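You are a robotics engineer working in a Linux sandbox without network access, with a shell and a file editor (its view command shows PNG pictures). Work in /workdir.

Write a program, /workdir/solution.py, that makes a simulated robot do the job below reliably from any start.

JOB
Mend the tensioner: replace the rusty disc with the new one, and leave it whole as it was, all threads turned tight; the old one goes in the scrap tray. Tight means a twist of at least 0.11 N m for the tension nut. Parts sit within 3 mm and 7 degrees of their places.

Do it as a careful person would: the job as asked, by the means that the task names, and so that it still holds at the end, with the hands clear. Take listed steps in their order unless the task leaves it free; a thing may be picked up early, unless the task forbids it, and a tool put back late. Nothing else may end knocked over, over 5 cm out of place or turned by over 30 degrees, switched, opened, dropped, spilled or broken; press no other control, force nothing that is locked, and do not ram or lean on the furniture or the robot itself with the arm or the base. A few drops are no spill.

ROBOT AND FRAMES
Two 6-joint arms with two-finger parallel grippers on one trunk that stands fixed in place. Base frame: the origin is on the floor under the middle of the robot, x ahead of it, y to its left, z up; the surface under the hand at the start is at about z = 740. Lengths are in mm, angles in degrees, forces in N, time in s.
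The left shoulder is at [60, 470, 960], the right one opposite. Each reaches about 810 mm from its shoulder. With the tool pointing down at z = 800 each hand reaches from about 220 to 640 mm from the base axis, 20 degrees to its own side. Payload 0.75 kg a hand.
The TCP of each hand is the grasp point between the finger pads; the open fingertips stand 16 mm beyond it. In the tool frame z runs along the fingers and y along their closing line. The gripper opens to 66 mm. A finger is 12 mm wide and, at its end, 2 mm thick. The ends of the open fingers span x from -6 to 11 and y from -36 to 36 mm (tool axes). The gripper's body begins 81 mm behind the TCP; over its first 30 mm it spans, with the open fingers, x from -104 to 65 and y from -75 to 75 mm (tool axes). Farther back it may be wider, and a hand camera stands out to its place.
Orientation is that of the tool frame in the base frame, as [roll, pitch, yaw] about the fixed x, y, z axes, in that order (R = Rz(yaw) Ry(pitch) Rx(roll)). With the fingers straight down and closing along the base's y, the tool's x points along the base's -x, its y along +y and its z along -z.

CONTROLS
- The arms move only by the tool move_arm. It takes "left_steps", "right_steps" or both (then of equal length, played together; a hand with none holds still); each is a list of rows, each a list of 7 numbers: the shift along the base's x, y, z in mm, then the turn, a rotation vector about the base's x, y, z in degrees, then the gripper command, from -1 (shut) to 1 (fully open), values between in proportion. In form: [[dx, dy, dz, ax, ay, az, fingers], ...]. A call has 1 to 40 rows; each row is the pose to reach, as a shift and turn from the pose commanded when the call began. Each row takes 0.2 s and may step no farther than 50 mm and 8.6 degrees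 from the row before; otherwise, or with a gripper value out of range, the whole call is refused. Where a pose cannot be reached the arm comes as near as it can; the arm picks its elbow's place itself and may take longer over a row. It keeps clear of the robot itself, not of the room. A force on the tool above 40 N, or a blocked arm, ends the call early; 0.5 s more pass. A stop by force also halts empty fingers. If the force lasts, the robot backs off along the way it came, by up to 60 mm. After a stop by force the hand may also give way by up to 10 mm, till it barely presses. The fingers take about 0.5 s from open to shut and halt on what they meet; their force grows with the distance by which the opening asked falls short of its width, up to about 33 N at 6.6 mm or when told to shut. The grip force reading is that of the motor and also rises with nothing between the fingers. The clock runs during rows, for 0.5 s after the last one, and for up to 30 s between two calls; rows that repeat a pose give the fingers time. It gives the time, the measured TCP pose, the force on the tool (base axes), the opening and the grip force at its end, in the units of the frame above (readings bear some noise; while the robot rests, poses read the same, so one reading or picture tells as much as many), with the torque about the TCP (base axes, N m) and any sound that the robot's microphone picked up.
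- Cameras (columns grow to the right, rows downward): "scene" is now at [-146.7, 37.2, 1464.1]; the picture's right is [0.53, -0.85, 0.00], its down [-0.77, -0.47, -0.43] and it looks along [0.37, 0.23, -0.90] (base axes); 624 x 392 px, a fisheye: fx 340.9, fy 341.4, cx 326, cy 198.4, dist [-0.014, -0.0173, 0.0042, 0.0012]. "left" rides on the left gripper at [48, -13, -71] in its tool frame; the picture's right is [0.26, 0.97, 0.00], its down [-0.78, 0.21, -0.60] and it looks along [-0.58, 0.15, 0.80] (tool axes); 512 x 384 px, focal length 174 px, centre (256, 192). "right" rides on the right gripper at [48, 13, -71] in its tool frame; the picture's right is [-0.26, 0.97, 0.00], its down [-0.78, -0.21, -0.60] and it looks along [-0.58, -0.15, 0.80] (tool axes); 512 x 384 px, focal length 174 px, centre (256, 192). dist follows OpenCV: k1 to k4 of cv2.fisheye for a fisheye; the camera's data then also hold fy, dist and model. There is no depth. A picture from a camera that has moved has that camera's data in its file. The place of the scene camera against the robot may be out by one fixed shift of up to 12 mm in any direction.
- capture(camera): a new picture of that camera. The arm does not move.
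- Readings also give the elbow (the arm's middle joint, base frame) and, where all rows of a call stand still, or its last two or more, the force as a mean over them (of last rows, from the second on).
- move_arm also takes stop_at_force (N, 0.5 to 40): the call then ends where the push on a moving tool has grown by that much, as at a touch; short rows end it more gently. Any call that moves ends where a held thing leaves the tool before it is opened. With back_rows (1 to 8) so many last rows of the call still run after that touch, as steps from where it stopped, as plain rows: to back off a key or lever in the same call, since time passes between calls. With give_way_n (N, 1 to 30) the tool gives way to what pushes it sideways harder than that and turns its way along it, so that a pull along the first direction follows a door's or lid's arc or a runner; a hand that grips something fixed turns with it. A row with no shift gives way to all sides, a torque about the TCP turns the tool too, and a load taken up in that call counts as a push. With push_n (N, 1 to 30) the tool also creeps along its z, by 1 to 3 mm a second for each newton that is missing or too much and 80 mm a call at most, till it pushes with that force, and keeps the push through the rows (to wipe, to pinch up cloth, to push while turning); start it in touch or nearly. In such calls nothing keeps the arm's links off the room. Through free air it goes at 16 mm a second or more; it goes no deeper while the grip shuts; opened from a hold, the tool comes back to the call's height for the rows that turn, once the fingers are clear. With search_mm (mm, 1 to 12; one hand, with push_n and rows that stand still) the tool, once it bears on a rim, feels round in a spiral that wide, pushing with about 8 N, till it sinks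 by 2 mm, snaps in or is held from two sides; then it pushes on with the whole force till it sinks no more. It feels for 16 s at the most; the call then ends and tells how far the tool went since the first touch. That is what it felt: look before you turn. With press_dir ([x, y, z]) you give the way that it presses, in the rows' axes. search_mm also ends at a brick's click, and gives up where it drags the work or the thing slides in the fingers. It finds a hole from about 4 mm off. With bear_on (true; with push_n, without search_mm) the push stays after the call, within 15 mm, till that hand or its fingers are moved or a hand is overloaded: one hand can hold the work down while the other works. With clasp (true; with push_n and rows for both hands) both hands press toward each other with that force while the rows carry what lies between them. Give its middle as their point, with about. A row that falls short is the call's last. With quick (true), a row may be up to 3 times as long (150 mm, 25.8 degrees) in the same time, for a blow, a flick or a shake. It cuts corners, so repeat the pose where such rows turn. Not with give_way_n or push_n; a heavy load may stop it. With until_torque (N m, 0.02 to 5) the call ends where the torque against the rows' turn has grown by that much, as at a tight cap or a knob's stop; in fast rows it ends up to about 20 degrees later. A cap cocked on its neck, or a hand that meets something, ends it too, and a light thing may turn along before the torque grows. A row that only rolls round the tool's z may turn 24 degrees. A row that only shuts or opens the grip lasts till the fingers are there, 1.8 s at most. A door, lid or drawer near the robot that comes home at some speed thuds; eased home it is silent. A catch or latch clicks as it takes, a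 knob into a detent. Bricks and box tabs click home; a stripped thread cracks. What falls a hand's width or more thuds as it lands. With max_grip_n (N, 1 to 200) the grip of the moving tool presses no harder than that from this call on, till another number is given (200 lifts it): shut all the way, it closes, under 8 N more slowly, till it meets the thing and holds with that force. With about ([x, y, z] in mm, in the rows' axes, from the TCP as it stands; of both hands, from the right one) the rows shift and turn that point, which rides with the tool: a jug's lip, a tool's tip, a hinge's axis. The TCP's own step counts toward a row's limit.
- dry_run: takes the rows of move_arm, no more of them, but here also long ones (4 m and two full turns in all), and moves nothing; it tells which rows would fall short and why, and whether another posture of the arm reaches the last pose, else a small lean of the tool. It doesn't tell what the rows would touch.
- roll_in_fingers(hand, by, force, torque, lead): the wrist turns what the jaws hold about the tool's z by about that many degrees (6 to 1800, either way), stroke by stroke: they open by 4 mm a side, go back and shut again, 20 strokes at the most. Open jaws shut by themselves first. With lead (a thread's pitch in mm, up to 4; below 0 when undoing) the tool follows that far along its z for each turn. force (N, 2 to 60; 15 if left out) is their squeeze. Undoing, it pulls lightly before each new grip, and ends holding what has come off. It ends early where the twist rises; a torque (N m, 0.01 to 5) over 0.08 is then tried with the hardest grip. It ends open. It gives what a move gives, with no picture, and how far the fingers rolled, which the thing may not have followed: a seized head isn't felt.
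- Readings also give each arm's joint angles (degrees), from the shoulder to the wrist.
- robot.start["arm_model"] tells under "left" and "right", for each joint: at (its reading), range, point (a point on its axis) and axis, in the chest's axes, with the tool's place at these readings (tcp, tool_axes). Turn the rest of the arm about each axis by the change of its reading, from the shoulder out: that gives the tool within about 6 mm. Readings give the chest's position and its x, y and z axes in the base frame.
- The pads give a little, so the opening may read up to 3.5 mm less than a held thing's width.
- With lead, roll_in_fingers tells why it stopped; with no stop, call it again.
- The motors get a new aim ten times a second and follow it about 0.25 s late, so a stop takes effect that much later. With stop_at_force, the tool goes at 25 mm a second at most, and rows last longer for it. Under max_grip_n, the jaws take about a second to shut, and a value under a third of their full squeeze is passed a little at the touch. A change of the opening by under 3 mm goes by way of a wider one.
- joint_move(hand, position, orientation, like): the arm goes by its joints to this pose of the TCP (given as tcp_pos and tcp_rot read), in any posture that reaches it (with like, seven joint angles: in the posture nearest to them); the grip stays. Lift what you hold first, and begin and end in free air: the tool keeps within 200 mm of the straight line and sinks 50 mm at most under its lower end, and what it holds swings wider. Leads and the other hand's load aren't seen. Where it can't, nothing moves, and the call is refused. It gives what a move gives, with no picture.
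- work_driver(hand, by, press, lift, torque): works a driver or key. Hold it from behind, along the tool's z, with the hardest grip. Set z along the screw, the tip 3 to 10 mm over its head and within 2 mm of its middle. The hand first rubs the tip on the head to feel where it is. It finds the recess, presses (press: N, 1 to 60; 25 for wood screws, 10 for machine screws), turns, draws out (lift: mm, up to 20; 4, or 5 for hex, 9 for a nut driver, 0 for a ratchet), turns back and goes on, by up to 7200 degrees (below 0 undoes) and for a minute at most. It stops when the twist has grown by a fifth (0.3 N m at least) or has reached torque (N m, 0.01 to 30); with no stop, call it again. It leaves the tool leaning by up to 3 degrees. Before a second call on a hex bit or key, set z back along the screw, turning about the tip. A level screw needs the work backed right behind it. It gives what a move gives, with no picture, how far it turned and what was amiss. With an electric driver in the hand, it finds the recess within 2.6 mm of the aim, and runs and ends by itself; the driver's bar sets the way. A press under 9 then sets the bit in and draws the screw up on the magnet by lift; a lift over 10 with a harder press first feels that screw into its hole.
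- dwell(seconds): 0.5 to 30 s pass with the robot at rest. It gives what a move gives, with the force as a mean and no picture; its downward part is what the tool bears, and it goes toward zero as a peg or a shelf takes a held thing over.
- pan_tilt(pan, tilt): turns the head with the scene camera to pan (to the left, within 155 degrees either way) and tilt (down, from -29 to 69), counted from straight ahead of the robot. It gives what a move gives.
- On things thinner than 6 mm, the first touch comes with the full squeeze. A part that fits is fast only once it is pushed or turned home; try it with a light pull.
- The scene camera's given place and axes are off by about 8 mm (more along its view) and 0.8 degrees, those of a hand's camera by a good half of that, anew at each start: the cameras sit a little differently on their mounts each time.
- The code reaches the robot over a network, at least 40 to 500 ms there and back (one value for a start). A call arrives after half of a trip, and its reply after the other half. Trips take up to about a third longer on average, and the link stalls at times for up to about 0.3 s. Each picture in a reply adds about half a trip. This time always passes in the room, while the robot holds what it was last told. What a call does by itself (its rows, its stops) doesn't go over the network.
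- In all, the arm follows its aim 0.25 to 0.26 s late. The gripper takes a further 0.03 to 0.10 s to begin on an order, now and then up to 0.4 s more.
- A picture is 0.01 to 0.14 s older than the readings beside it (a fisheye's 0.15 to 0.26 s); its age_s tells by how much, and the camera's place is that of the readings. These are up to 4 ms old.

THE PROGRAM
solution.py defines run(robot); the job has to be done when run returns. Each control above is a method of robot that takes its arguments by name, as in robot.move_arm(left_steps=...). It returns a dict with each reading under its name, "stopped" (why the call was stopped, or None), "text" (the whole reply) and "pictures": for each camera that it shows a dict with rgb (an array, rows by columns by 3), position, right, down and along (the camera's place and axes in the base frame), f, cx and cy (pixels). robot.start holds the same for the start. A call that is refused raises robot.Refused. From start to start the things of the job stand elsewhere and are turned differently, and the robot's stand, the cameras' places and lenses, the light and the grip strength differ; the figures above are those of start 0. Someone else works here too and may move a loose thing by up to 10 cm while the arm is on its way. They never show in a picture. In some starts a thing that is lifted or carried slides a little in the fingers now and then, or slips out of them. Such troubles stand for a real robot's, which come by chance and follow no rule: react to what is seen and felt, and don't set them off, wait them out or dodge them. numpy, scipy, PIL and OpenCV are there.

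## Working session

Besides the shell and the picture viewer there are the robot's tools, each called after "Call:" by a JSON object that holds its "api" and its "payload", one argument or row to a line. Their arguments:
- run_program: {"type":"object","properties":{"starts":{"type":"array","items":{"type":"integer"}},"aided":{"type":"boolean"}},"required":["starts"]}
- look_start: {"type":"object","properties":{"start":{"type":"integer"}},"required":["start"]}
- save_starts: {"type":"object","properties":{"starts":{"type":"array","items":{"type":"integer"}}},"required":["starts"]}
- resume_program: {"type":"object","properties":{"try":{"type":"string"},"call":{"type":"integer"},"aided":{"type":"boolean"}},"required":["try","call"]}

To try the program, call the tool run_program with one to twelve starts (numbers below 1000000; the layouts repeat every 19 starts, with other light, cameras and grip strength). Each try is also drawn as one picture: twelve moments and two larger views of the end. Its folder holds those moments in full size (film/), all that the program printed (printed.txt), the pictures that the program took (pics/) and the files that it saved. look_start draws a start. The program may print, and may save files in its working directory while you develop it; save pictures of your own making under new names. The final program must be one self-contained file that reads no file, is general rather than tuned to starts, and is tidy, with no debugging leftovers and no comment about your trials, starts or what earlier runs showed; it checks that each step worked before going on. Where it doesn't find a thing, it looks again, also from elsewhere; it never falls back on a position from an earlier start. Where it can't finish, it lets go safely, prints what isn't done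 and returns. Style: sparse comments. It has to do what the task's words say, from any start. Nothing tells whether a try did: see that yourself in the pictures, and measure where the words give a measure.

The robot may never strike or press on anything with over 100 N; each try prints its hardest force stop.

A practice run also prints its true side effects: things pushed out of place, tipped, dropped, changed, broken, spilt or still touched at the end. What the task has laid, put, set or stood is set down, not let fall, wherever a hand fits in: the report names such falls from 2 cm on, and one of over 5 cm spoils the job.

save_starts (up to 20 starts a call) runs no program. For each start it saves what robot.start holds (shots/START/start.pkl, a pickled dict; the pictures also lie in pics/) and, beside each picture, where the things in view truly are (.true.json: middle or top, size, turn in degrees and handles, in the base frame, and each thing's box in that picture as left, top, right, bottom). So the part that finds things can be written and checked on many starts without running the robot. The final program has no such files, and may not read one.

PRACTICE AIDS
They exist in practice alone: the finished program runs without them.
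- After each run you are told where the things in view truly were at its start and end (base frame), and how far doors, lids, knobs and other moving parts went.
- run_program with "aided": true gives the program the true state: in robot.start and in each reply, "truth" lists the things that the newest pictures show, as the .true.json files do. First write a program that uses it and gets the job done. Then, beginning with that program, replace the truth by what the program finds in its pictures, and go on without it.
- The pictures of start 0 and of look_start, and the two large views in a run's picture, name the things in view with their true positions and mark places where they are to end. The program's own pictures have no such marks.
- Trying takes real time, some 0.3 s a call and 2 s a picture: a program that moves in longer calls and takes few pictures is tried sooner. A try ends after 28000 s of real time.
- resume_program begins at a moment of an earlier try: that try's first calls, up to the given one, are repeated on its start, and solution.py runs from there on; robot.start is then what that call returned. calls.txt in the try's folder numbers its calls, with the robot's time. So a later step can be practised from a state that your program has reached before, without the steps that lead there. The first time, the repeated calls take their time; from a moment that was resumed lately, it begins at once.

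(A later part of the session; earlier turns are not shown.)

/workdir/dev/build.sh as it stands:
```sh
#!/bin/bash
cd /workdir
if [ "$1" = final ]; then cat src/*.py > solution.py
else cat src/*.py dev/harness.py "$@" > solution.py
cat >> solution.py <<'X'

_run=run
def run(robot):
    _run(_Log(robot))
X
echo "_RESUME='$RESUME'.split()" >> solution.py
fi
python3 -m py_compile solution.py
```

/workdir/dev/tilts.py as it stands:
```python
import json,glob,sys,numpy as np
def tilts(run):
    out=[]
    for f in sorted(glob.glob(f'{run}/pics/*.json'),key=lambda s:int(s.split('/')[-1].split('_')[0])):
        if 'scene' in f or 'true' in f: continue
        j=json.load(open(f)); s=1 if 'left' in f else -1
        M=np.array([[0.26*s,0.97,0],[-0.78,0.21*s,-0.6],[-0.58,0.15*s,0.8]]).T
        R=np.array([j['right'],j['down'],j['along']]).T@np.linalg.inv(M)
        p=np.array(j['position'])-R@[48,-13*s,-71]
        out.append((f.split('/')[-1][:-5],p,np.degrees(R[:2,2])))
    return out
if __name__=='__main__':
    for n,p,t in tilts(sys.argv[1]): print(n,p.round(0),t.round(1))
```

Call:
{"api": "run_program", "payload": {
  "starts": [812,813,814,815,816,817,818,819,820,821,822,823]
}}

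```text
start 812: the program ran to its end; ended at 710 s after 345 calls; force stops 0; side effects: none; picture: runs/069_start812/film.png
truly, at the start (base frame, mm): disc middle [439.0, 95.0, 753.0], turned -29.0 degrees; spring cup middle [390.0, -10.0, 814.0], turned -90.0 degrees; tension spring middle [390.0, -10.0, 826.0], turned -90.0 degrees; tension nut middle [390.0, -10.0, 843.0], turned -90.0 degrees; rusty disc middle [390.0, -10.0, 803.0], turned -90.0 degrees; scrap top [390.0, -145.0, 752.0], turned -90.0 degrees; tensioner block middle [390.0, -10.0, 795.0], turned -90.0 degrees; embroidery hoop middle [554.0, 189.0, 744.0], turned -20.0 degrees; service board middle [360.0, -10.0, 744.0], turned -90.0 degrees; lint roller middle [510.0, 410.0, 766.0], turned -85.0 degrees; scrap tray middle [390.0, -145.0, 759.0], turned -90.0 degrees; sponge middle [600.0, 360.0, 756.0]; tensioner leaflet middle [680.0, -85.0, 873.0], turned -90.0 degrees; embroidery hoop middle [723.0, 202.0, 744.0], turned 40.0 degrees
truly, at the end (base frame, mm): disc middle [391.0, -13.0, 803.0], turned -73.0 degrees; spring cup middle [390.0, -14.0, 814.0], turned -70.0 degrees; tension spring middle [390.0, -14.0, 826.0], turned -90.0 degrees; tension nut middle [391.0, -14.0, 843.0], turned -140.0 degrees; rusty disc middle [385.0, -144.0, 757.0], turned -70.0 degrees; scrap top [386.0, -143.0, 752.0], turned -90.0 degrees; lint roller middle [510.0, 410.0, 766.0], turned -85.0 degrees; scrap tray middle [386.0, -143.0, 759.0], turned -90.0 degrees; sponge middle [600.0, 360.0, 756.0]; embroidery hoop middle [554.0, 189.0, 744.0], turned -20.0 degrees; linen square middle [643.0, -523.0, 753.0], its own corners [[509.0, -390.0, 753.0], [517.0, -647.0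, 759.0], [760.0, -648.0, 753.0], [754.0, -392.0, 759.0]], 100% lying open; wool pressing mat middle [640.0, -520.0, 746.0], turned -90.0 degrees
The tensioner is mended, its nut tight at 0.19 N m, the rusty disc in the tray.

start 813: the program ran to its end; ended at 541 s after 321 calls; force stops 0; side effects: none; picture: runs/069_start813/film.png
truly, at the start (base frame, mm): disc middle [413.0, 147.0, 752.0], turned -38.0 degrees; spring cup middle [340.0, 40.0, 814.0], turned -90.0 degrees; tension nut middle [340.0, 40.0, 843.0], turned -90.0 degrees; rusty disc middle [340.0, 40.0, 803.0], turned -90.0 degrees; scrap top [340.0, -95.0, 752.0], turned -90.0 degrees; scrap tray middle [340.0, -95.0, 759.0], turned -90.0 degrees; tensioner block middle [340.0, 40.0, 795.0], turned -90.0 degrees; service board middle [310.0, 40.0, 744.0], turned -90.0 degrees; embroidery hoop middle [504.0, 239.0, 744.0], turned -20.0 degrees; lint roller middle [460.0, 460.0, 766.0], turned -85.0 degrees; tensioner leaflet middle [630.0, -35.0, 873.0], turned -90.0 degrees
truly, at the end (base frame, mm): disc middle [339.0, 43.0, 803.0], turned -90.0 degrees; spring cup middle [339.0, 43.0, 814.0], turned -150.0 degrees; tension nut middle [339.0, 43.0, 843.0], turned -124.0 degrees; rusty disc middle [340.0, -94.0, 757.0], turned -96.0 degrees; scrap top [340.0, -95.0, 752.0], turned -90.0 degrees; lint roller middle [460.0, 460.0, 766.0], turned -85.0 degrees; sponge middle [550.0, 410.0, 756.0]; embroidery hoop middle [504.0, 239.0, 744.0], turned -20.0 degrees; linen square middle [593.0, -473.0, 753.0], its own corners [[459.0, -340.0, 753.0], [467.0, -597.0, 759.0], [710.0, -598.0, 753.0], [704.0, -342.0, 759.0]], 100% lying open; wool pressing mat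 middle [590.0, -470.0, 746.0], turned -90.0 degrees; scrap tray middle [340.0, -95.0, 759.0], turned -90.0 degrees; folded fabric middle [670.0, 490.0, 748.0], turned -87.0 degrees; tensioner block middle [339.0, 43.0, 795.0], turned -90.0 degrees
The tensioner is mended, its nut tight at 0.18 N m, the rusty disc in the tray.

start 814: the program ran to its end; ended at 551 s after 318 calls; force stops 0; side effects: none; picture: runs/069_start814/film.png
truly, at the start (base frame, mm): disc middle [426.0, 169.0, 753.0], turned -64.0 degrees; spring cup middle [390.0, 40.0, 814.0], turned -90.0 degrees; tension spring middle [390.0, 40.0, 826.0], turned -90.0 degrees; tension nut middle [390.0, 40.0, 843.0], turned -90.0 degrees; rusty disc middle [390.0, 40.0, 803.0], turned -90.0 degrees; scrap top [390.0, -95.0, 752.0], turned -90.0 degrees; tensioner block middle [390.0, 40.0, 795.0], turned -90.0 degrees; service board middle [360.0, 40.0, 744.0], turned -90.0 degrees; scrap tray middle [390.0, -95.0, 759.0], turned -90.0 degrees; embroidery hoop middle [554.0, 239.0, 744.0], turned -20.0 degrees; lint roller middle [510.0, 460.0, 766.0], turned -85.0 degrees; sponge middle [600.0, 410.0, 756.0]
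truly, at the end (base frame, mm): disc middle [390.0, 39.0, 803.0], turned -77.0 degrees; spring cup middle [390.0, 39.0, 814.0], turned -89.0 degrees; tension nut middle [390.0, 39.0, 843.0], turned -135.0 degrees; rusty disc middle [391.0, -97.0, 757.0], turned -86.0 degrees; scrap top [390.0, -96.0, 752.0], turned -90.0 degrees; lint roller middle [510.0, 460.0, 766.0], turned -85.0 degrees; sponge middle [600.0, 410.0, 756.0]; embroidery hoop middle [554.0, 239.0, 744.0], turned -20.0 degrees; scrap tray middle [390.0, -96.0, 759.0], turned -90.0 degrees; linen square middle [643.0, -473.0, 753.0], its own corners [[509.0, -340.0, 753.0], [517.0, -597.0, 759.0], [760.0, -598.0, 753.0], [754.0, -342.0, 759.0]], 100% lying open; wool pressing mat middle [640.0, -470.0, 746.0], turned -90.0 degrees; tensioner block middle [390.0, 39.0, 795.0], turned -90.0 degrees
The tensioner is mended, its nut tight at 0.20 N m, the rusty disc in the tray.

start 815: the program ran to its end; ended at 710 s after 385 calls; force stops 0; side effects: none; picture: runs/069_start815/film.png
truly, at the start (base frame, mm): disc middle [484.0, 123.0, 753.0], turned 60.0 degrees; spring cup middle [490.0, -60.0, 814.0], turned -90.0 degrees; tension spring middle [490.0, -60.0, 826.0], turned -90.0 degrees; tension nut middle [490.0, -60.0, 843.0], turned -90.0 degrees; rusty disc middle [490.0, -60.0, 803.0], turned -90.0 degrees; scrap top [490.0, -195.0, 752.0], turned -90.0 degrees; tensioner block middle [490.0, -60.0, 795.0], turned -90.0 degrees; service board middle [460.0, -60.0, 744.0], turned -90.0 degrees; scrap tray middle [490.0, -195.0, 759.0], turned -90.0 degrees; embroidery hoop middle [654.0, 139.0, 744.0], turned -20.0 degrees; lint roller middle [610.0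, 360.0, 766.0], turned -85.0 degrees
truly, at the end (base frame, mm): disc middle [466.0, -79.0, 803.0], turned 32.0 degrees; spring cup middle [466.0, -79.0, 814.0], turned -82.0 degrees; tension spring middle [465.0, -79.0, 826.0], turned 15.0 degrees; tension nut middle [466.0, -79.0, 843.0], turned 176.0 degrees; rusty disc middle [491.0, -195.0, 757.0], turned -75.0 degrees; scrap top [490.0, -195.0, 752.0], turned -90.0 degrees; scrap tray middle [490.0, -195.0, 759.0], turned -90.0 degrees; lint roller middle [610.0, 360.0, 766.0], turned -85.0 degrees; tensioner block middle [466.0, -79.0, 795.0], turned -86.0 degrees
The tensioner is mended, its nut tight at 0.20 N m, the rusty disc in the tray.

start 816: the program ran to its end; ended at 673 s after 323 calls; force stops 0; side effects: none; picture: runs/069_start816/film.png
truly, at the start (base frame, mm): disc middle [320.0, 272.0, 753.0], turned -90.0 degrees; spring cup middle [390.0, 90.0, 814.0], turned -90.0 degrees; tension spring middle [390.0, 90.0, 826.0], turned -90.0 degrees; tension nut middle [390.0, 90.0, 843.0], turned -90.0 degrees; rusty disc middle [390.0, 90.0, 803.0], turned -90.0 degrees; scrap top [390.0, -45.0, 752.0], turned -90.0 degrees; scrap tray middle [390.0, -45.0, 759.0], turned -90.0 degrees; tensioner block middle [390.0, 90.0, 795.0], turned -90.0 degrees; service board middle [360.0, 90.0, 744.0], turned -90.0 degrees; tensioner leaflet middle [680.0, 15.0, 873.0], turned -90.0 degrees; embroidery hoop middle [554.0, 289.0, 744.0], turned -20.0 degrees; lint roller middle [510.0, 510.0, 766.0], turned -85.0 degrees
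truly, at the end (base frame, mm): disc middle [391.0, 90.0, 803.0], turned -105.0 degrees; spring cup middle [391.0, 91.0, 814.0], turned -92.0 degrees; tension nut middle [391.0, 91.0, 843.0], turned -171.0 degrees; rusty disc middle [390.0, -45.0, 757.0], turned -98.0 degrees; scrap top [390.0, -46.0, 752.0], turned -90.0 degrees; lint roller middle [510.0, 510.0, 766.0], turned -85.0 degrees; embroidery hoop middle [554.0, 289.0, 744.0], turned -20.0 degrees; sponge middle [600.0, 460.0, 756.0]; tensioner block middle [391.0, 91.0, 795.0], turned -92.0 degrees; linen square middle [643.0, -423.0, 753.0], its own corners [[509.0, -290.0, 753.0], [517.0, -547.0, 759.0], [760.0, -548.0, 753.0], [754.0, -292.0, 759.0]], 100% lying open; service board middle [360.0, 89.0, 744.0], turned -90.0 degrees; wool pressing mat middle [640.0, -420.0, 746.0], turned -90.0 degrees
The tensioner is mended, its nut tight at 0.24 N m, the rusty disc in the tray.

start 817: the program ran to its end; ended at 1237 s after 743 calls; force stops 0; side effects: none; picture: runs/069_start817/film.png
truly, at the start (base frame, mm): disc middle [288.0, 174.0, 753.0], turned 158.0 degrees; spring cup middle [340.0, -10.0, 814.0], turned -90.0 degrees; tension nut middle [340.0, -10.0, 843.0], turned -90.0 degrees; rusty disc middle [340.0, -10.0, 803.0], turned -90.0 degrees; scrap top [340.0, -145.0, 752.0], turned -90.0 degrees; scrap tray middle [340.0, -145.0, 759.0], turned -90.0 degrees; tensioner block middle [340.0, -10.0, 795.0], turned -90.0 degrees; service board middle [310.0, -10.0, 744.0], turned -90.0 degrees; tensioner leaflet middle [630.0, -85.0, 873.0], turned -90.0 degrees; embroidery hoop middle [504.0, 189.0, 744.0], turned -20.0 degrees
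truly, at the end (base frame, mm): disc middle [336.0, -15.0, 803.0], turned -140.0 degrees; spring cup middle [335.0, -15.0, 814.0], turned -89.0 degrees; tension nut middle [336.0, -15.0, 843.0], turned 39.0 degrees; rusty disc middle [340.0, -146.0, 757.0], turned -98.0 degrees; scrap top [340.0, -145.0, 752.0], turned -90.0 degrees; lint roller middle [460.0, 410.0, 766.0], turned -85.0 degrees; sponge middle [550.0, 360.0, 756.0]; scrap tray middle [340.0, -145.0, 759.0], turned -90.0 degrees; embroidery hoop middle [504.0, 189.0, 744.0], turned -20.0 degrees; linen square middle [593.0, -523.0, 753.0], its own corners [[459.0, -390.0, 753.0], [467.0, -647.0, 759.0], [710.0, -648.0, 753.0], [704.0, -392.0, 759.0]], 100% lying open; wool pressing mat middle [590.0, -520.0, 746.0], turned -90.0 degrees; folded fabric middle [670.0, 440.0, 748.0], turned -87.0 degrees
The tensioner is mended, its nut tight at 0.21 N m, the rusty disc in the tray.

start 818: the program ran to its end; ended at 535 s after 307 calls; force stops 0; side effects: none; picture: runs/069_start818/film.png
truly, at the start (base frame, mm): disc middle [212.0, -50.0, 753.0], turned 152.0 degrees; spring cup middle [290.0, -110.0, 814.0], turned -90.0 degrees; tension spring middle [290.0, -110.0, 826.0], turned -90.0 degrees; tension nut middle [290.0, -110.0, 843.0], turned -90.0 degrees; rusty disc middle [290.0, -110.0, 803.0], turned -90.0 degrees; scrap top [290.0, -245.0, 752.0], turned -90.0 degrees; tensioner block middle [290.0, -110.0, 795.0], turned -90.0 degrees; scrap tray middle [290.0, -245.0, 759.0], turned -90.0 degrees; service board middle [260.0, -110.0, 744.0], turned -90.0 degrees; embroidery hoop middle [454.0, 89.0, 744.0], turned -20.0 degrees; tensioner leaflet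 middle [580.0, -185.0, 873.0], turned -90.0 degrees; lint roller middle [410.0, 310.0, 766.0], turned -85.0 degrees; sponge middle [500.0, 260.0, 756.0]; linen square middle [543.0, -623.0, 753.0], its own corners [[409.0, -490.0, 753.0], [417.0, -747.0, 759.0], [660.0, -748.0, 753.0], [654.0, -492.0, 759.0]], 100% lying open; wool pressing mat middle [540.0, -620.0, 746.0], turned -90.0 degrees
truly, at the end (base frame, mm): disc middle [289.0, -114.0, 803.0], turned 26.0 degrees; spring cup middle [289.0, -114.0, 814.0], turned -92.0 degrees; tension nut middle [288.0, -114.0, 843.0], turned -130.0 degrees; rusty disc middle [287.0, -245.0, 757.0], turned -82.0 degrees; scrap top [287.0, -243.0, 752.0], turned -90.0 degrees; lint roller middle [410.0, 310.0, 766.0], turned -85.0 degrees; scrap tray middle [287.0, -243.0, 759.0], turned -90.0 degrees; sponge middle [500.0, 260.0, 756.0]; tensioner leaflet middle [580.0, -185.0, 873.0], turned -90.0 degrees; tensioner block middle [288.0, -114.0, 795.0], turned -93.0 degrees; folded fabric middle [620.0, 340.0, 748.0], turned -87.0 degrees; service board middle [260.0, -110.0, 744.0], turned -90.0 degrees; linen square middle [543.0, -623.0, 753.0], its own corners [[409.0, -490.0, 753.0], [417.0, -747.0, 759.0], [660.0, -748.0, 753.0], [654.0, -492.0, 759.0]], 100% lying open; wool pressing mat middle [540.0, -620.0, 746.0], turned -90.0 degrees; embroidery hoop middle [454.0, 89.0, 744.0], turned -20.0 degrees
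The tensioner is mended, its nut tight at 0.20 N m, the rusty disc in the tray.

start 819: the program ran to its end; ended at 617 s after 351 calls; force stops 0; side effects: none; picture: runs/069_start819/film.png
truly, at the start (base frame, mm): disc middle [419.0, 26.0, 750.0], turned -169.0 degrees; spring cup middle [340.0, -60.0, 814.0], turned -90.0 degrees; tension nut middle [340.0, -60.0, 843.0], turned -90.0 degrees; rusty disc middle [340.0, -60.0, 803.0], turned -90.0 degrees; scrap top [340.0, -195.0, 752.0], turned -90.0 degrees; tensioner block middle [340.0, -60.0, 795.0], turned -90.0 degrees; service board middle [310.0, -60.0, 744.0], turned -90.0 degrees; embroidery hoop middle [504.0, 139.0, 744.0], turned -20.0 degrees; scrap tray middle [340.0, -195.0, 759.0], turned -90.0 degrees; lint roller middle [460.0, 360.0, 766.0], turned -85.0 degrees; tensioner leaflet middle [630.0, -135.0, 873.0], turned -90.0 degrees; sponge middle [550.0, 310.0, 756.0]; embroidery hoop middle [673.0, 152.0, 744.0], turned 40.0 degrees
truly, at the end (base frame, mm): disc middle [340.0, -60.0, 803.0], turned 164.0 degrees; spring cup middle [340.0, -60.0, 814.0], turned -30.0 degrees; tension nut middle [339.0, -60.0, 843.0], turned -132.0 degrees; rusty disc middle [340.0, -194.0, 757.0], turned -70.0 degrees; scrap top [339.0, -195.0, 752.0], turned -90.0 degrees; lint roller middle [460.0, 360.0, 766.0], turned -85.0 degrees; scrap tray middle [339.0, -195.0, 759.0], turned -90.0 degrees; sponge middle [550.0, 310.0, 756.0]; linen square middle [593.0, -573.0, 753.0], its own corners [[459.0, -440.0, 753.0], [467.0, -697.0, 759.0], [710.0, -698.0, 753.0], [704.0, -442.0, 759.0]], 100% lying open; wool pressing mat middle [590.0, -570.0, 746.0], turned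 -90.0 degrees; embroidery hoop middle [504.0, 139.0, 744.0], turned -20.0 degrees; tensioner block middle [339.0, -60.0, 795.0], turned -90.0 degrees; service board middle [310.0, -60.0, 744.0], turned -90.0 degrees; folded fabric middle [670.0, 390.0, 748.0], turned -87.0 degrees; tensioner leaflet middle [630.0, -135.0, 873.0], turned -90.0 degrees
The tensioner is mended, its nut tight at 0.21 N m, the rusty disc in the tray.

start 820: the program ran to its end; ended at 799 s after 383 calls; force stops 0; side effects: none; picture: runs/069_start820/film.png
truly, at the start (base frame, mm): disc middle [345.0, 151.0, 753.0], turned 102.0 degrees; spring cup middle [390.0, -10.0, 814.0], turned -90.0 degrees; tension spring middle [390.0, -10.0, 826.0], turned -90.0 degrees; tension nut middle [390.0, -10.0, 843.0], turned -90.0 degrees; rusty disc middle [390.0, -10.0, 803.0], turned -90.0 degrees; scrap top [390.0, -145.0, 752.0], turned -90.0 degrees; scrap tray middle [390.0, -145.0, 759.0], turned -90.0 degrees; embroidery hoop middle [554.0, 189.0, 744.0], turned -20.0 degrees; tensioner block middle [390.0, -10.0, 795.0], turned -90.0 degrees; lint roller middle [510.0, 410.0, 766.0], turned -85.0 degrees; service board middle [360.0, -10.0, 744.0], turned -90.0 degrees; sponge middle [600.0, 360.0, 756.0]; tensioner leaflet middle [680.0, -85.0, 873.0], turned -90.0 degrees
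truly, at the end (base frame, mm): disc middle [380.0, 5.0, 803.0], turned 92.0 degrees; spring cup middle [380.0, 5.0, 814.0], turned -93.0 degrees; tension spring middle [381.0, 5.0, 826.0], turned -94.0 degrees; tension nut middle [380.0, 5.0, 843.0], turned 172.0 degrees; rusty disc middle [390.0, -147.0, 757.0], turned -96.0 degrees; scrap top [390.0, -145.0, 752.0], turned -90.0 degrees; lint roller middle [510.0, 410.0, 766.0], turned -85.0 degrees; scrap tray middle [390.0, -145.0, 759.0], turned -90.0 degrees; sponge middle [600.0, 360.0, 756.0]; embroidery hoop middle [554.0, 189.0, 744.0], turned -20.0 degrees; linen square middle [643.0, -523.0, 753.0], its own corners [[509.0, -390.0, 753.0], [517.0, -647.0, 759.0], [760.0, -648.0, 753.0], [754.0, -392.0, 759.0]], 100% lying open; wool pressing mat middle [640.0, -520.0, 746.0], turned -90.0 degrees
The tensioner is mended, its nut tight at 0.23 N m, the rusty disc in the tray.

start 821: the program ran to its end; ended at 659 s after 371 calls; force stops 0; side effects: none; picture: runs/069_start821/film.png
truly, at the start (base frame, mm): disc middle [424.0, 198.0, 753.0], turned -46.0 degrees; spring cup middle [440.0, 40.0, 814.0], turned -90.0 degrees; tension nut middle [440.0, 40.0, 843.0], turned -90.0 degrees; rusty disc middle [440.0, 40.0, 803.0], turned -90.0 degrees; scrap top [440.0, -95.0, 752.0], turned -90.0 degrees; scrap tray middle [440.0, -95.0, 759.0], turned -90.0 degrees; tensioner block middle [440.0, 40.0, 795.0], turned -90.0 degrees; service board middle [410.0, 40.0, 744.0], turned -90.0 degrees; embroidery hoop middle [604.0, 239.0, 744.0], turned -20.0 degrees
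truly, at the end (base frame, mm): disc middle [438.0, 43.0, 803.0], turned -62.0 degrees; spring cup middle [437.0, 43.0, 814.0], turned -94.0 degrees; tension nut middle [437.0, 43.0, 843.0], turned -136.0 degrees; rusty disc middle [440.0, -94.0, 757.0], turned -103.0 degrees; scrap top [440.0, -95.0, 752.0], turned -90.0 degrees; lint roller middle [560.0, 460.0, 766.0], turned -85.0 degrees; sponge middle [650.0, 410.0, 756.0]; embroidery hoop middle [604.0, 239.0, 744.0], turned -20.0 degrees; scrap tray middle [440.0, -95.0, 759.0], turned -90.0 degrees
The tensioner is mended, its nut tight at 0.21 N m, the rusty disc in the tray.

start 822: the program ran to its end; ended at 721 s after 379 calls; force stops 1, the hardest at 40 N; side effects: none; picture: runs/069_start822/film.png
truly, at the start (base frame, mm): disc middle [406.0, 158.0, 753.0], turned -179.0 degrees; tension nut middle [490.0, 90.0, 843.0], turned -90.0 degrees; scrap top [490.0, -45.0, 752.0], turned -90.0 degrees; scrap tray middle [490.0, -45.0, 759.0], turned -90.0 degrees; tensioner block middle [490.0, 90.0, 795.0], turned -90.0 degrees; service board middle [460.0, 90.0, 744.0], turned -90.0 degrees
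truly, at the end (base frame, mm): disc middle [488.0, 92.0, 803.0], turned 108.0 degrees; spring cup middle [488.0, 92.0, 814.0], turned -112.0 degrees; tension nut middle [489.0, 92.0, 843.0], turned -46.0 degrees; rusty disc middle [491.0, -48.0, 757.0], turned -98.0 degrees; scrap top [490.0, -45.0, 752.0], turned -90.0 degrees; lint roller middle [610.0, 510.0, 766.0], turned -85.0 degrees; tensioner block middle [489.0, 92.0, 795.0], turned -93.0 degrees; service board middle [460.0, 90.0, 744.0], turned -90.0 degrees; embroidery hoop middle [654.0, 289.0, 744.0], turned -20.0 degrees
The tensioner is mended, its nut tight at 0.19 N m, the rusty disc in the tray.

start 823: the program ran to its end; ended at 600 s after 318 calls; force stops 0; side effects: none; picture: runs/069_start823/film.png
truly, at the start (base frame, mm): disc middle [396.0, 165.0, 753.0], turned -171.0 degrees; spring cup middle [490.0, 90.0, 814.0], turned -90.0 degrees; tension nut middle [490.0, 90.0, 843.0], turned -90.0 degrees; rusty disc middle [490.0, 90.0, 803.0], turned -90.0 degrees; scrap top [490.0, -45.0, 752.0], turned -90.0 degrees; scrap tray middle [490.0, -45.0, 759.0], turned -90.0 degrees; tensioner block middle [490.0, 90.0, 795.0], turned -90.0 degrees; service board middle [460.0, 90.0, 744.0], turned -90.0 degrees; embroidery hoop middle [654.0, 288.0, 744.0], turned -20.0 degrees
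truly, at the end (base frame, mm): disc middle [489.0, 92.0, 803.0], turned -121.0 degrees; spring cup middle [488.0, 92.0, 814.0], turned -87.0 degrees; tension nut middle [488.0, 93.0, 843.0], turned 180.0 degrees; rusty disc middle [488.0, -44.0, 757.0], turned -89.0 degrees; scrap top [490.0, -45.0, 752.0], turned -90.0 degrees; lint roller middle [610.0, 510.0, 766.0], turned -85.0 degrees; tensioner block middle [488.0, 93.0, 795.0], turned -90.0 degrees; service board middle [460.0, 90.0, 744.0], turned -90.0 degrees; embroidery hoop middle [654.0, 288.0, 744.0], turned -20.0 degrees
The tensioner is mended, its nut tight at 0.19 N m, the rusty disc in the tray.
```

```bash
cd /workdir; python3 - <<'E'
import sys; sys.path.insert(0,'dev')
from tilts import tilts
for s in (817,820):
    t=tilts(f'runs/069_start{s}')
    print(s,len(t)); print('; '.join(f"{n[:-5].strip('_')}{n[-5:].strip('_')[0]} {p[0]:.0f},{p[1]:.0f},{p[2]:.0f}" for n,p,_ in t))
E
```

```text
817 123
000l 270,106,1089; 000r 331,-119,1011; 008r 314,-140,951; 011r 293,-20,933; 014r 336,-8,881; 020r 332,-7,852; 025r 335,-8,854; 029r 333,-8,854; 035r 334,-8,855; 039r 333,-8,855; 043r 334,-8,857; 047r 335,-8,859; 057r 333,-8,860; 068r 333,-7,867; 070r 333,-7,867; 073r 337,-136,833; 075r 278,95,835; 084r 275,84,808; 087r 335,-5,868; 093r 336,-6,879; 096r 344,-136,843; 098r 259,-55,841; 104r 258,-64,805; 107r 335,-3,881; 113r 335,-6,873; 116r 332,-133,835; 118r 244,50,835; 124r 244,39,804; 127r 335,-5,874; 135r 336,-6,873; 138r 335,-139,863; 143r 339,-141,804; 148l 314,123,951; 152l 293,175,794; 157l 293,176,764; 160l 293,175,786; 163l 359,86,835; 168l 346,92,795; 170l 346,93,795; 172l 346,93,763; 176l 347,92,787; 178l 359,84,837; 183l 345,92,796; 186l 346,91,796; 188l 344,92,763; 191l 346,92,786; 193l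 359,86,838; 199l 345,93,795; 206r 335,90,800; 210r 335,91,771; 213r 334,90,797; 215r 332,-9,874; 227r 336,-7,873; 231r 244,37,801; 233r 245,37,771; 236r 244,38,796; 238r 334,-4,876; 249r 335,-5,870; 252r 257,-65,807; 254r 257,-64,773; 256r 257,-64,773; 259r 258,-63,799; 262r 335,-3,889; 269r 335,-5,880; 281r 335,-6,883; 303r 333,-7,880; 314r 334,-6,884; 323r 332,-8,876; 335r 334,-5,883; 343r 335,-7,883; 360r 333,-5,885; 373r 333,-5,882; 384r 335,-6,883; 392r 333,-7,883; 403r 248,-52,840; 409r 253,-64,804; 412r 257,-66,805; 415r 258,-68,774; 419r 259,-68,771; 422r 259,-66,797; 424r 334,-3,889; 434r 334,-6,878; 443r 333,-4,877; 451r 335,-7,879; 463r 335,-4,878; 469r 334,-6,879; 478r 333,-7,875; 488r 336,-6,873; 500r 336,-4,872; 508r 334,-7,870; 515r 334,-2,880; 527r 334,-7,871; 539r 249,-51,830; 544r 253,-58,804; 547r 257,-61,804; 549r 260,-62,771; 553r 259,-61,773; 555r 259,-61,772; 558r 260,-59,798; 560r 337,-1,887; 575r 336,-4,876; 584r 335,-4,881; 594r 338,-4,876; 601r 334,-7,869; 618r 334,-5,876; 627r 336,-4,876; 643r 338,-6,877; 658r 336,-5,869; 663r 276,83,795; 667r 274,85,770; 670r 276,87,798; 673r 331,-8,874; 681r 332,-9,863; 687r 334,-9,859; 692r 333,-11,857; 697r 333,-10,857; 704r 333,-11,855; 708r 333,-12,858; 712r 332,-11,857; 718r 332,-12,856; 745r 332,-13,852; 776r 330,-13,856; 798r 331,-11,881
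820 66
000l 369,196,1018; 000r 312,-170,1056; 008l 371,140,949; 012l 351,-12,926; 016l 390,-23,874; 032l 384,-13,884; 037l 380,-14,844; 045l 381,-13,846; 051l 381,-13,846; 061l 381,-12,849; 068l 381,-12,844; 077l 381,-12,847; 082l 381,-12,849; 094l 381,-10,852; 103l 381,-9,860; 105l 381,-9,860; 108l 292,-64,823; 114l 286,-51,795; 117l 384,-13,869; 133l 385,-14,870; 136l 297,13,834; 141l 287,27,798; 145l 385,-13,874; 153l 384,-13,865; 155l 414,88,829; 161l 405,95,796; 164l 384,-12,871; 172l 385,-13,865; 174l 290,-128,835; 181l 283,-117,802; 186r 377,-122,953; 189r 292,-104,801; 192r 293,-102,768; 196r 293,-101,793; 198r 389,-141,868; 203r 392,-147,802; 209l 345,140,794; 212l 345,139,762; 216l 345,139,787; 218l 386,-14,872; 230l 385,-14,863; 233l 405,97,794; 237l 402,96,762; 241l 405,95,788; 243l 384,-14,874; 254l 384,-14,866; 257l 290,30,797; 261l 286,29,766; 264l 286,29,791; 266l 386,-14,879; 281l 385,-14,860; 285l 288,-50,787; 290l 286,-52,760; 293l 285,-52,785; 295l 384,-10,867; 307l 380,-10,855; 314l 382,-11,851; 322l 382,-10,848; 326l 382,-10,846; 333l 382,-10,852; 338l 380,-10,847; 346l 379,-9,845; 351l 378,-9,847; 379l 379,-8,844; 407l 378,-8,846; 431l 378,-7,869
```

View /workdir/runs/069_start817/film.png

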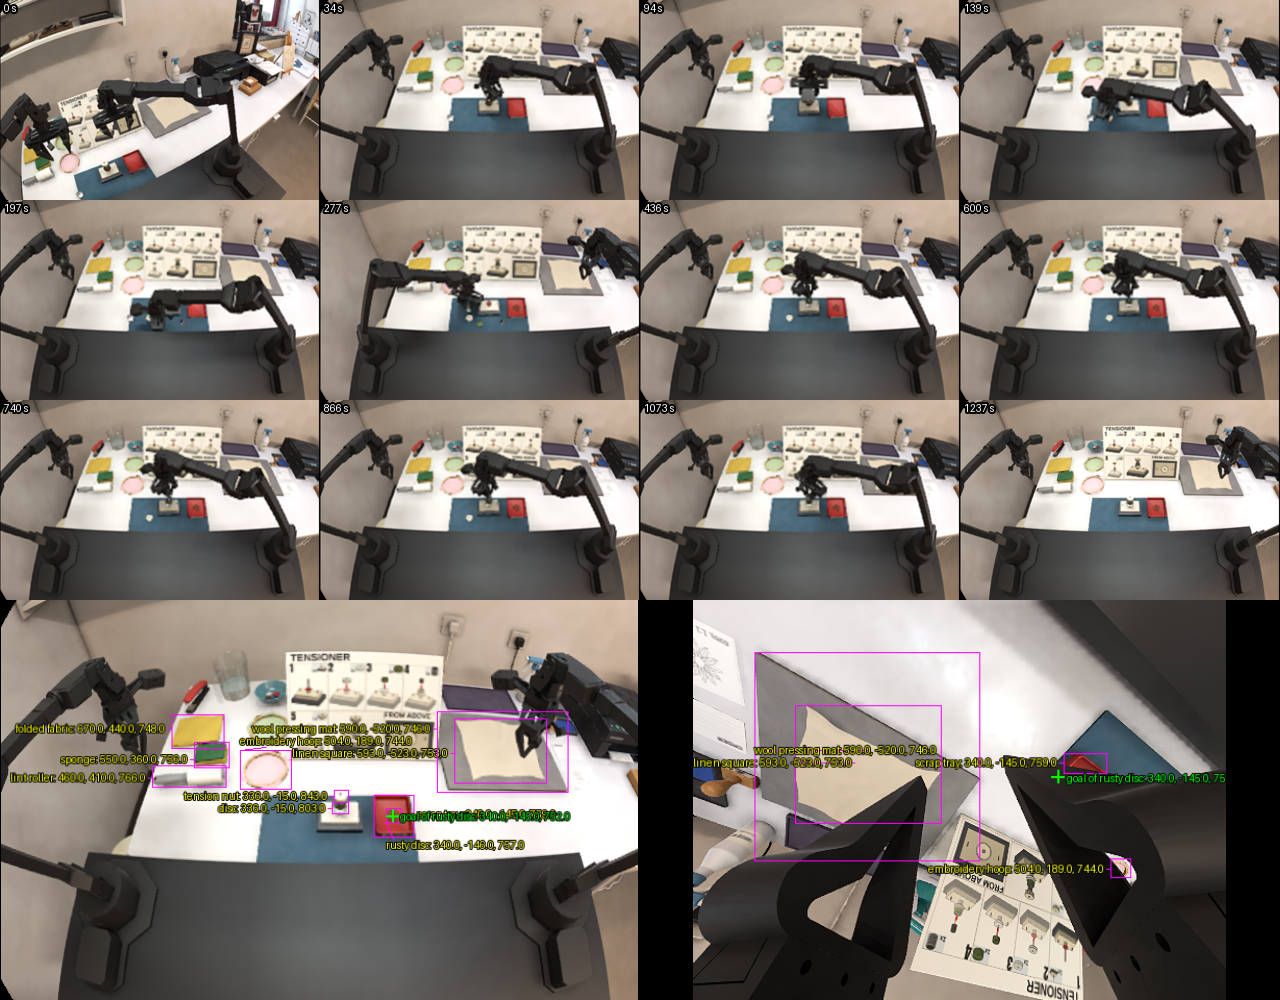

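```bash
cd /workdir && python3 - <<'E'
import cv2,numpy as np,glob
ims=[]
for n in (249,254,259,262,269,281,303,323,422,424,434,469,558,560,627,658):
    f=f'runs/069_start817/pics/{n:03d}_right.png'
    im=cv2.imread(f)[90:230,170:310].copy()
    im=cv2.resize(im,(392,392),interpolation=cv2.INTER_CUBIC)
    cv2.putText(im,str(n),(5,20),0,0.7,(0,255,255),2)
    ims.append(im)
cv2.imwrite('/tmp/m.png',np.vstack([np.hstack(ims[i:i+4]) for i in range(0,16,4)]))
E
```

```text
(no output)
```

View /tmp/m.png

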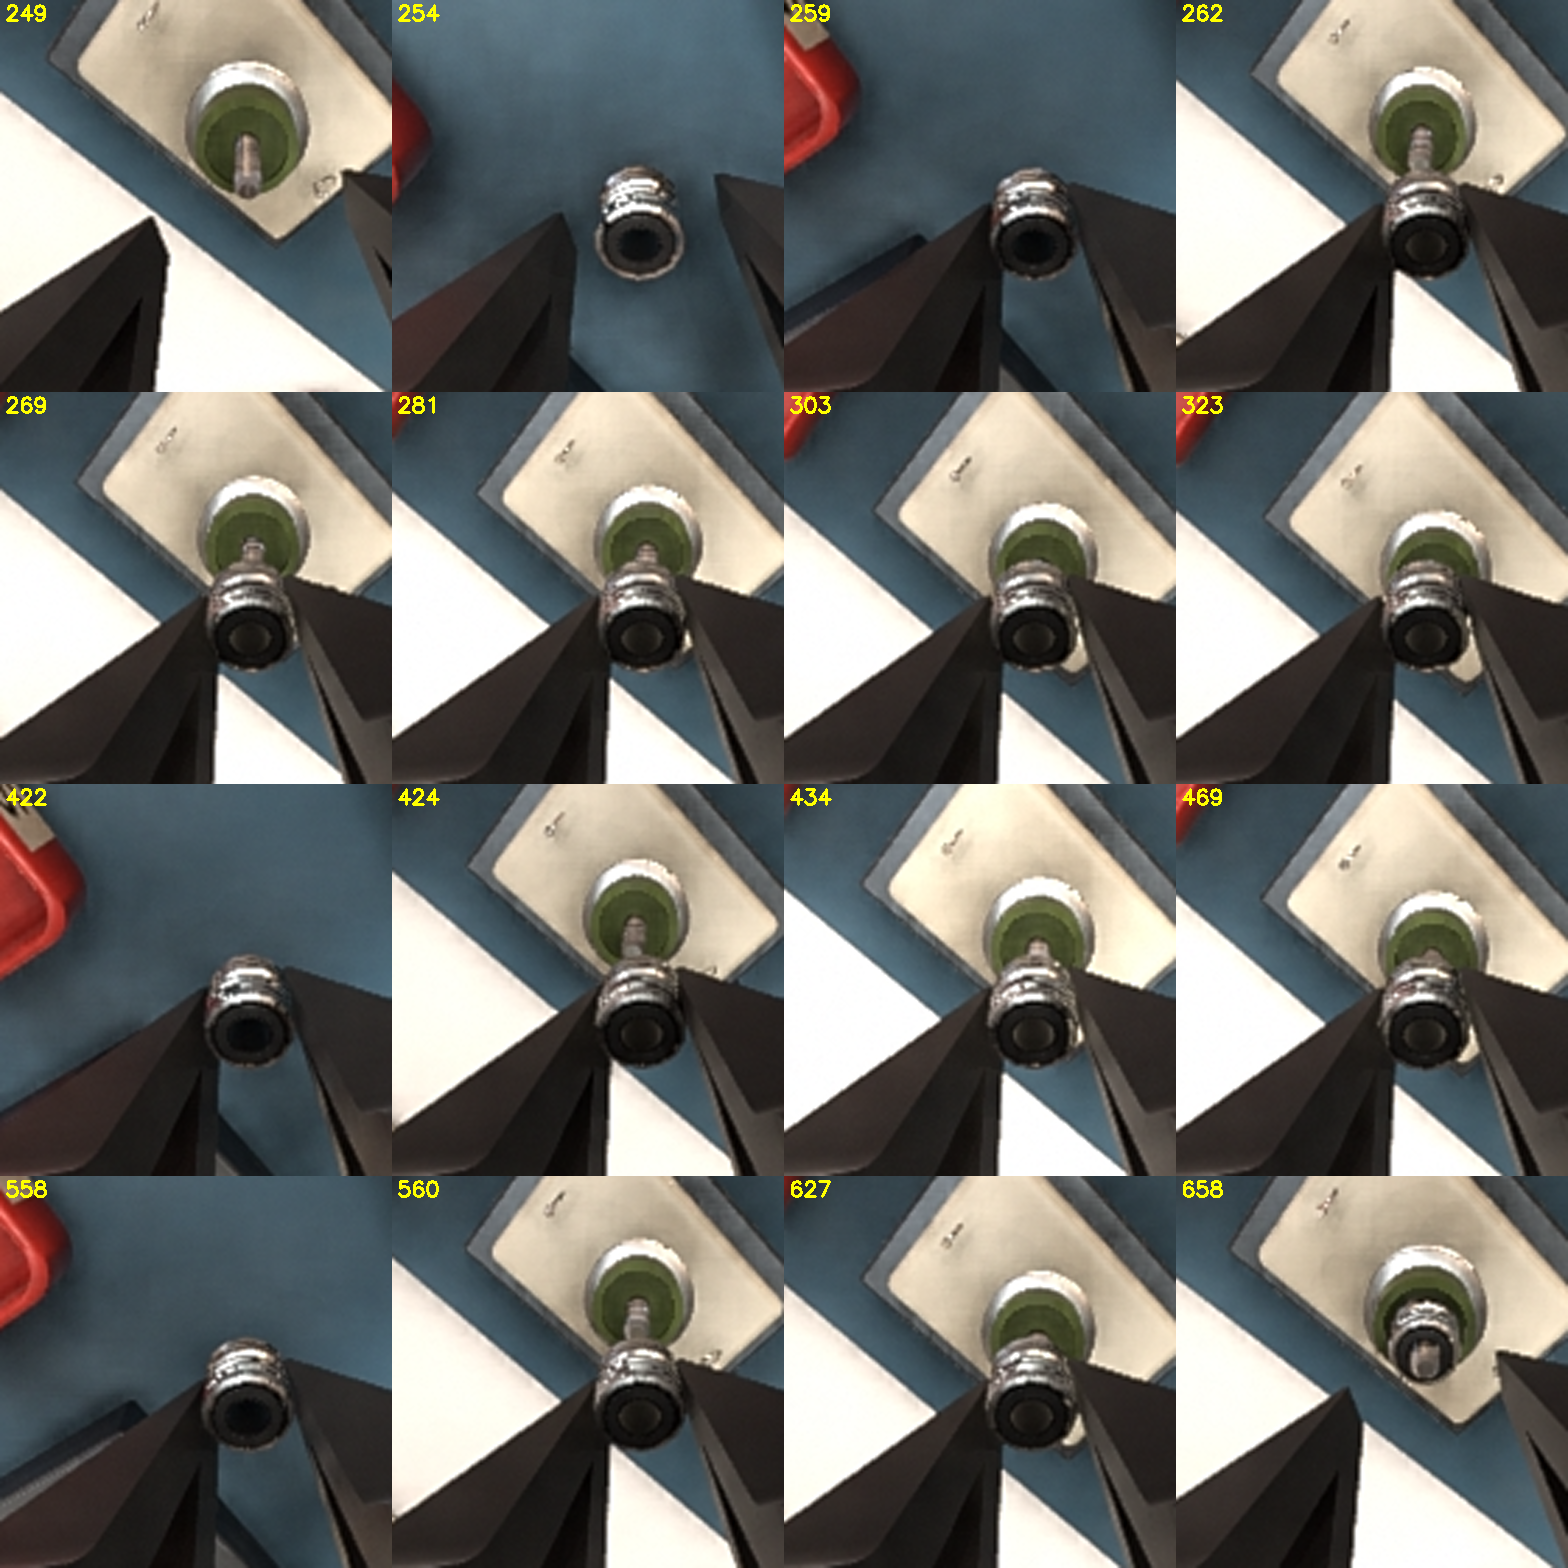

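```bash
cd /workdir && dev/build.sh
```

```text
(no output)
```

Call:
{"api": "run_program", "payload": {
  "starts": [817,820],
  "aided": true
}}

```text
start 817: the program ran to its end; ended at 630 s after 353 calls; force stops 0; side effects: none; picture: runs/070_start817/film.png
truly, at the start (base frame, mm): disc middle [288.0, 174.0, 753.0], turned 158.0 degrees; spring cup middle [340.0, -10.0, 814.0], turned -90.0 degrees; tension nut middle [340.0, -10.0, 843.0], turned -90.0 degrees; rusty disc middle [340.0, -10.0, 803.0], turned -90.0 degrees; scrap top [340.0, -145.0, 752.0], turned -90.0 degrees; scrap tray middle [340.0, -145.0, 759.0], turned -90.0 degrees; tensioner block middle [340.0, -10.0, 795.0], turned -90.0 degrees; service board middle [310.0, -10.0, 744.0], turned -90.0 degrees; tensioner leaflet middle [630.0, -85.0, 873.0], turned -90.0 degrees; embroidery hoop middle [504.0, 189.0, 744.0], turned -20.0 degrees
truly, at the end (base frame, mm): disc middle [337.0, -17.0, 803.0], turned -141.0 degrees; spring cup middle [337.0, -17.0, 814.0], turned -91.0 degrees; tension nut middle [337.0, -17.0, 843.0], turned -138.0 degrees; rusty disc middle [340.0, -145.0, 757.0], turned -78.0 degrees; scrap top [340.0, -145.0, 752.0], turned -90.0 degrees; lint roller middle [460.0, 410.0, 766.0], turned -85.0 degrees; sponge middle [550.0, 360.0, 756.0]; scrap tray middle [340.0, -145.0, 759.0], turned -90.0 degrees; embroidery hoop middle [504.0, 189.0, 744.0], turned -20.0 degrees; linen square middle [593.0, -523.0, 753.0], its own corners [[459.0, -390.0, 753.0], [467.0, -647.0, 759.0], [710.0, -648.0, 753.0], [704.0, -392.0, 759.0]], 100% lying open; wool pressing mat middle [590.0, -520.0, 746.0], turned -90.0 degrees; folded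 fabric middle [670.0, 440.0, 748.0], turned -87.0 degrees
The tensioner is mended, its nut tight at 0.21 N m, the rusty disc in the tray.

start 820: the program ran to its end; ended at 768 s after 367 calls; force stops 0; side effects: none; picture: runs/070_start820/film.png
truly, at the start (base frame, mm): disc middle [345.0, 151.0, 753.0], turned 102.0 degrees; spring cup middle [390.0, -10.0, 814.0], turned -90.0 degrees; tension spring middle [390.0, -10.0, 826.0], turned -90.0 degrees; tension nut middle [390.0, -10.0, 843.0], turned -90.0 degrees; rusty disc middle [390.0, -10.0, 803.0], turned -90.0 degrees; scrap top [390.0, -145.0, 752.0], turned -90.0 degrees; scrap tray middle [390.0, -145.0, 759.0], turned -90.0 degrees; embroidery hoop middle [554.0, 189.0, 744.0], turned -20.0 degrees; tensioner block middle [390.0, -10.0, 795.0], turned -90.0 degrees; lint roller middle [510.0, 410.0, 766.0], turned -85.0 degrees; service board middle [360.0, -10.0, 744.0], turned -90.0 degrees; sponge middle [600.0, 360.0, 756.0]; tensioner leaflet middle [680.0, -85.0, 873.0], turned -90.0 degrees
truly, at the end (base frame, mm): disc middle [384.0, 0.0, 803.0], turned 93.0 degrees; spring cup middle [384.0, 1.0, 814.0], turned -91.0 degrees; tension spring middle [384.0, 0.0, 826.0], turned -93.0 degrees; tension nut middle [384.0, 1.0, 843.0], turned -148.0 degrees; rusty disc middle [391.0, -147.0, 757.0], turned -157.0 degrees; scrap top [390.0, -145.0, 752.0], turned -90.0 degrees; lint roller middle [510.0, 410.0, 766.0], turned -85.0 degrees; scrap tray middle [390.0, -145.0, 759.0], turned -90.0 degrees; sponge middle [600.0, 360.0, 756.0]; embroidery hoop middle [554.0, 189.0, 744.0], turned -20.0 degrees; linen square middle [643.0, -523.0, 753.0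], its own corners [[509.0, -390.0, 753.0], [517.0, -647.0, 759.0], [760.0, -648.0, 753.0], [754.0, -392.0, 759.0]], 100% lying open; wool pressing mat middle [640.0, -520.0, 746.0], turned -90.0 degrees
The tensioner is mended, its nut tight at 0.21 N m, the rusty disc in the tray.
```

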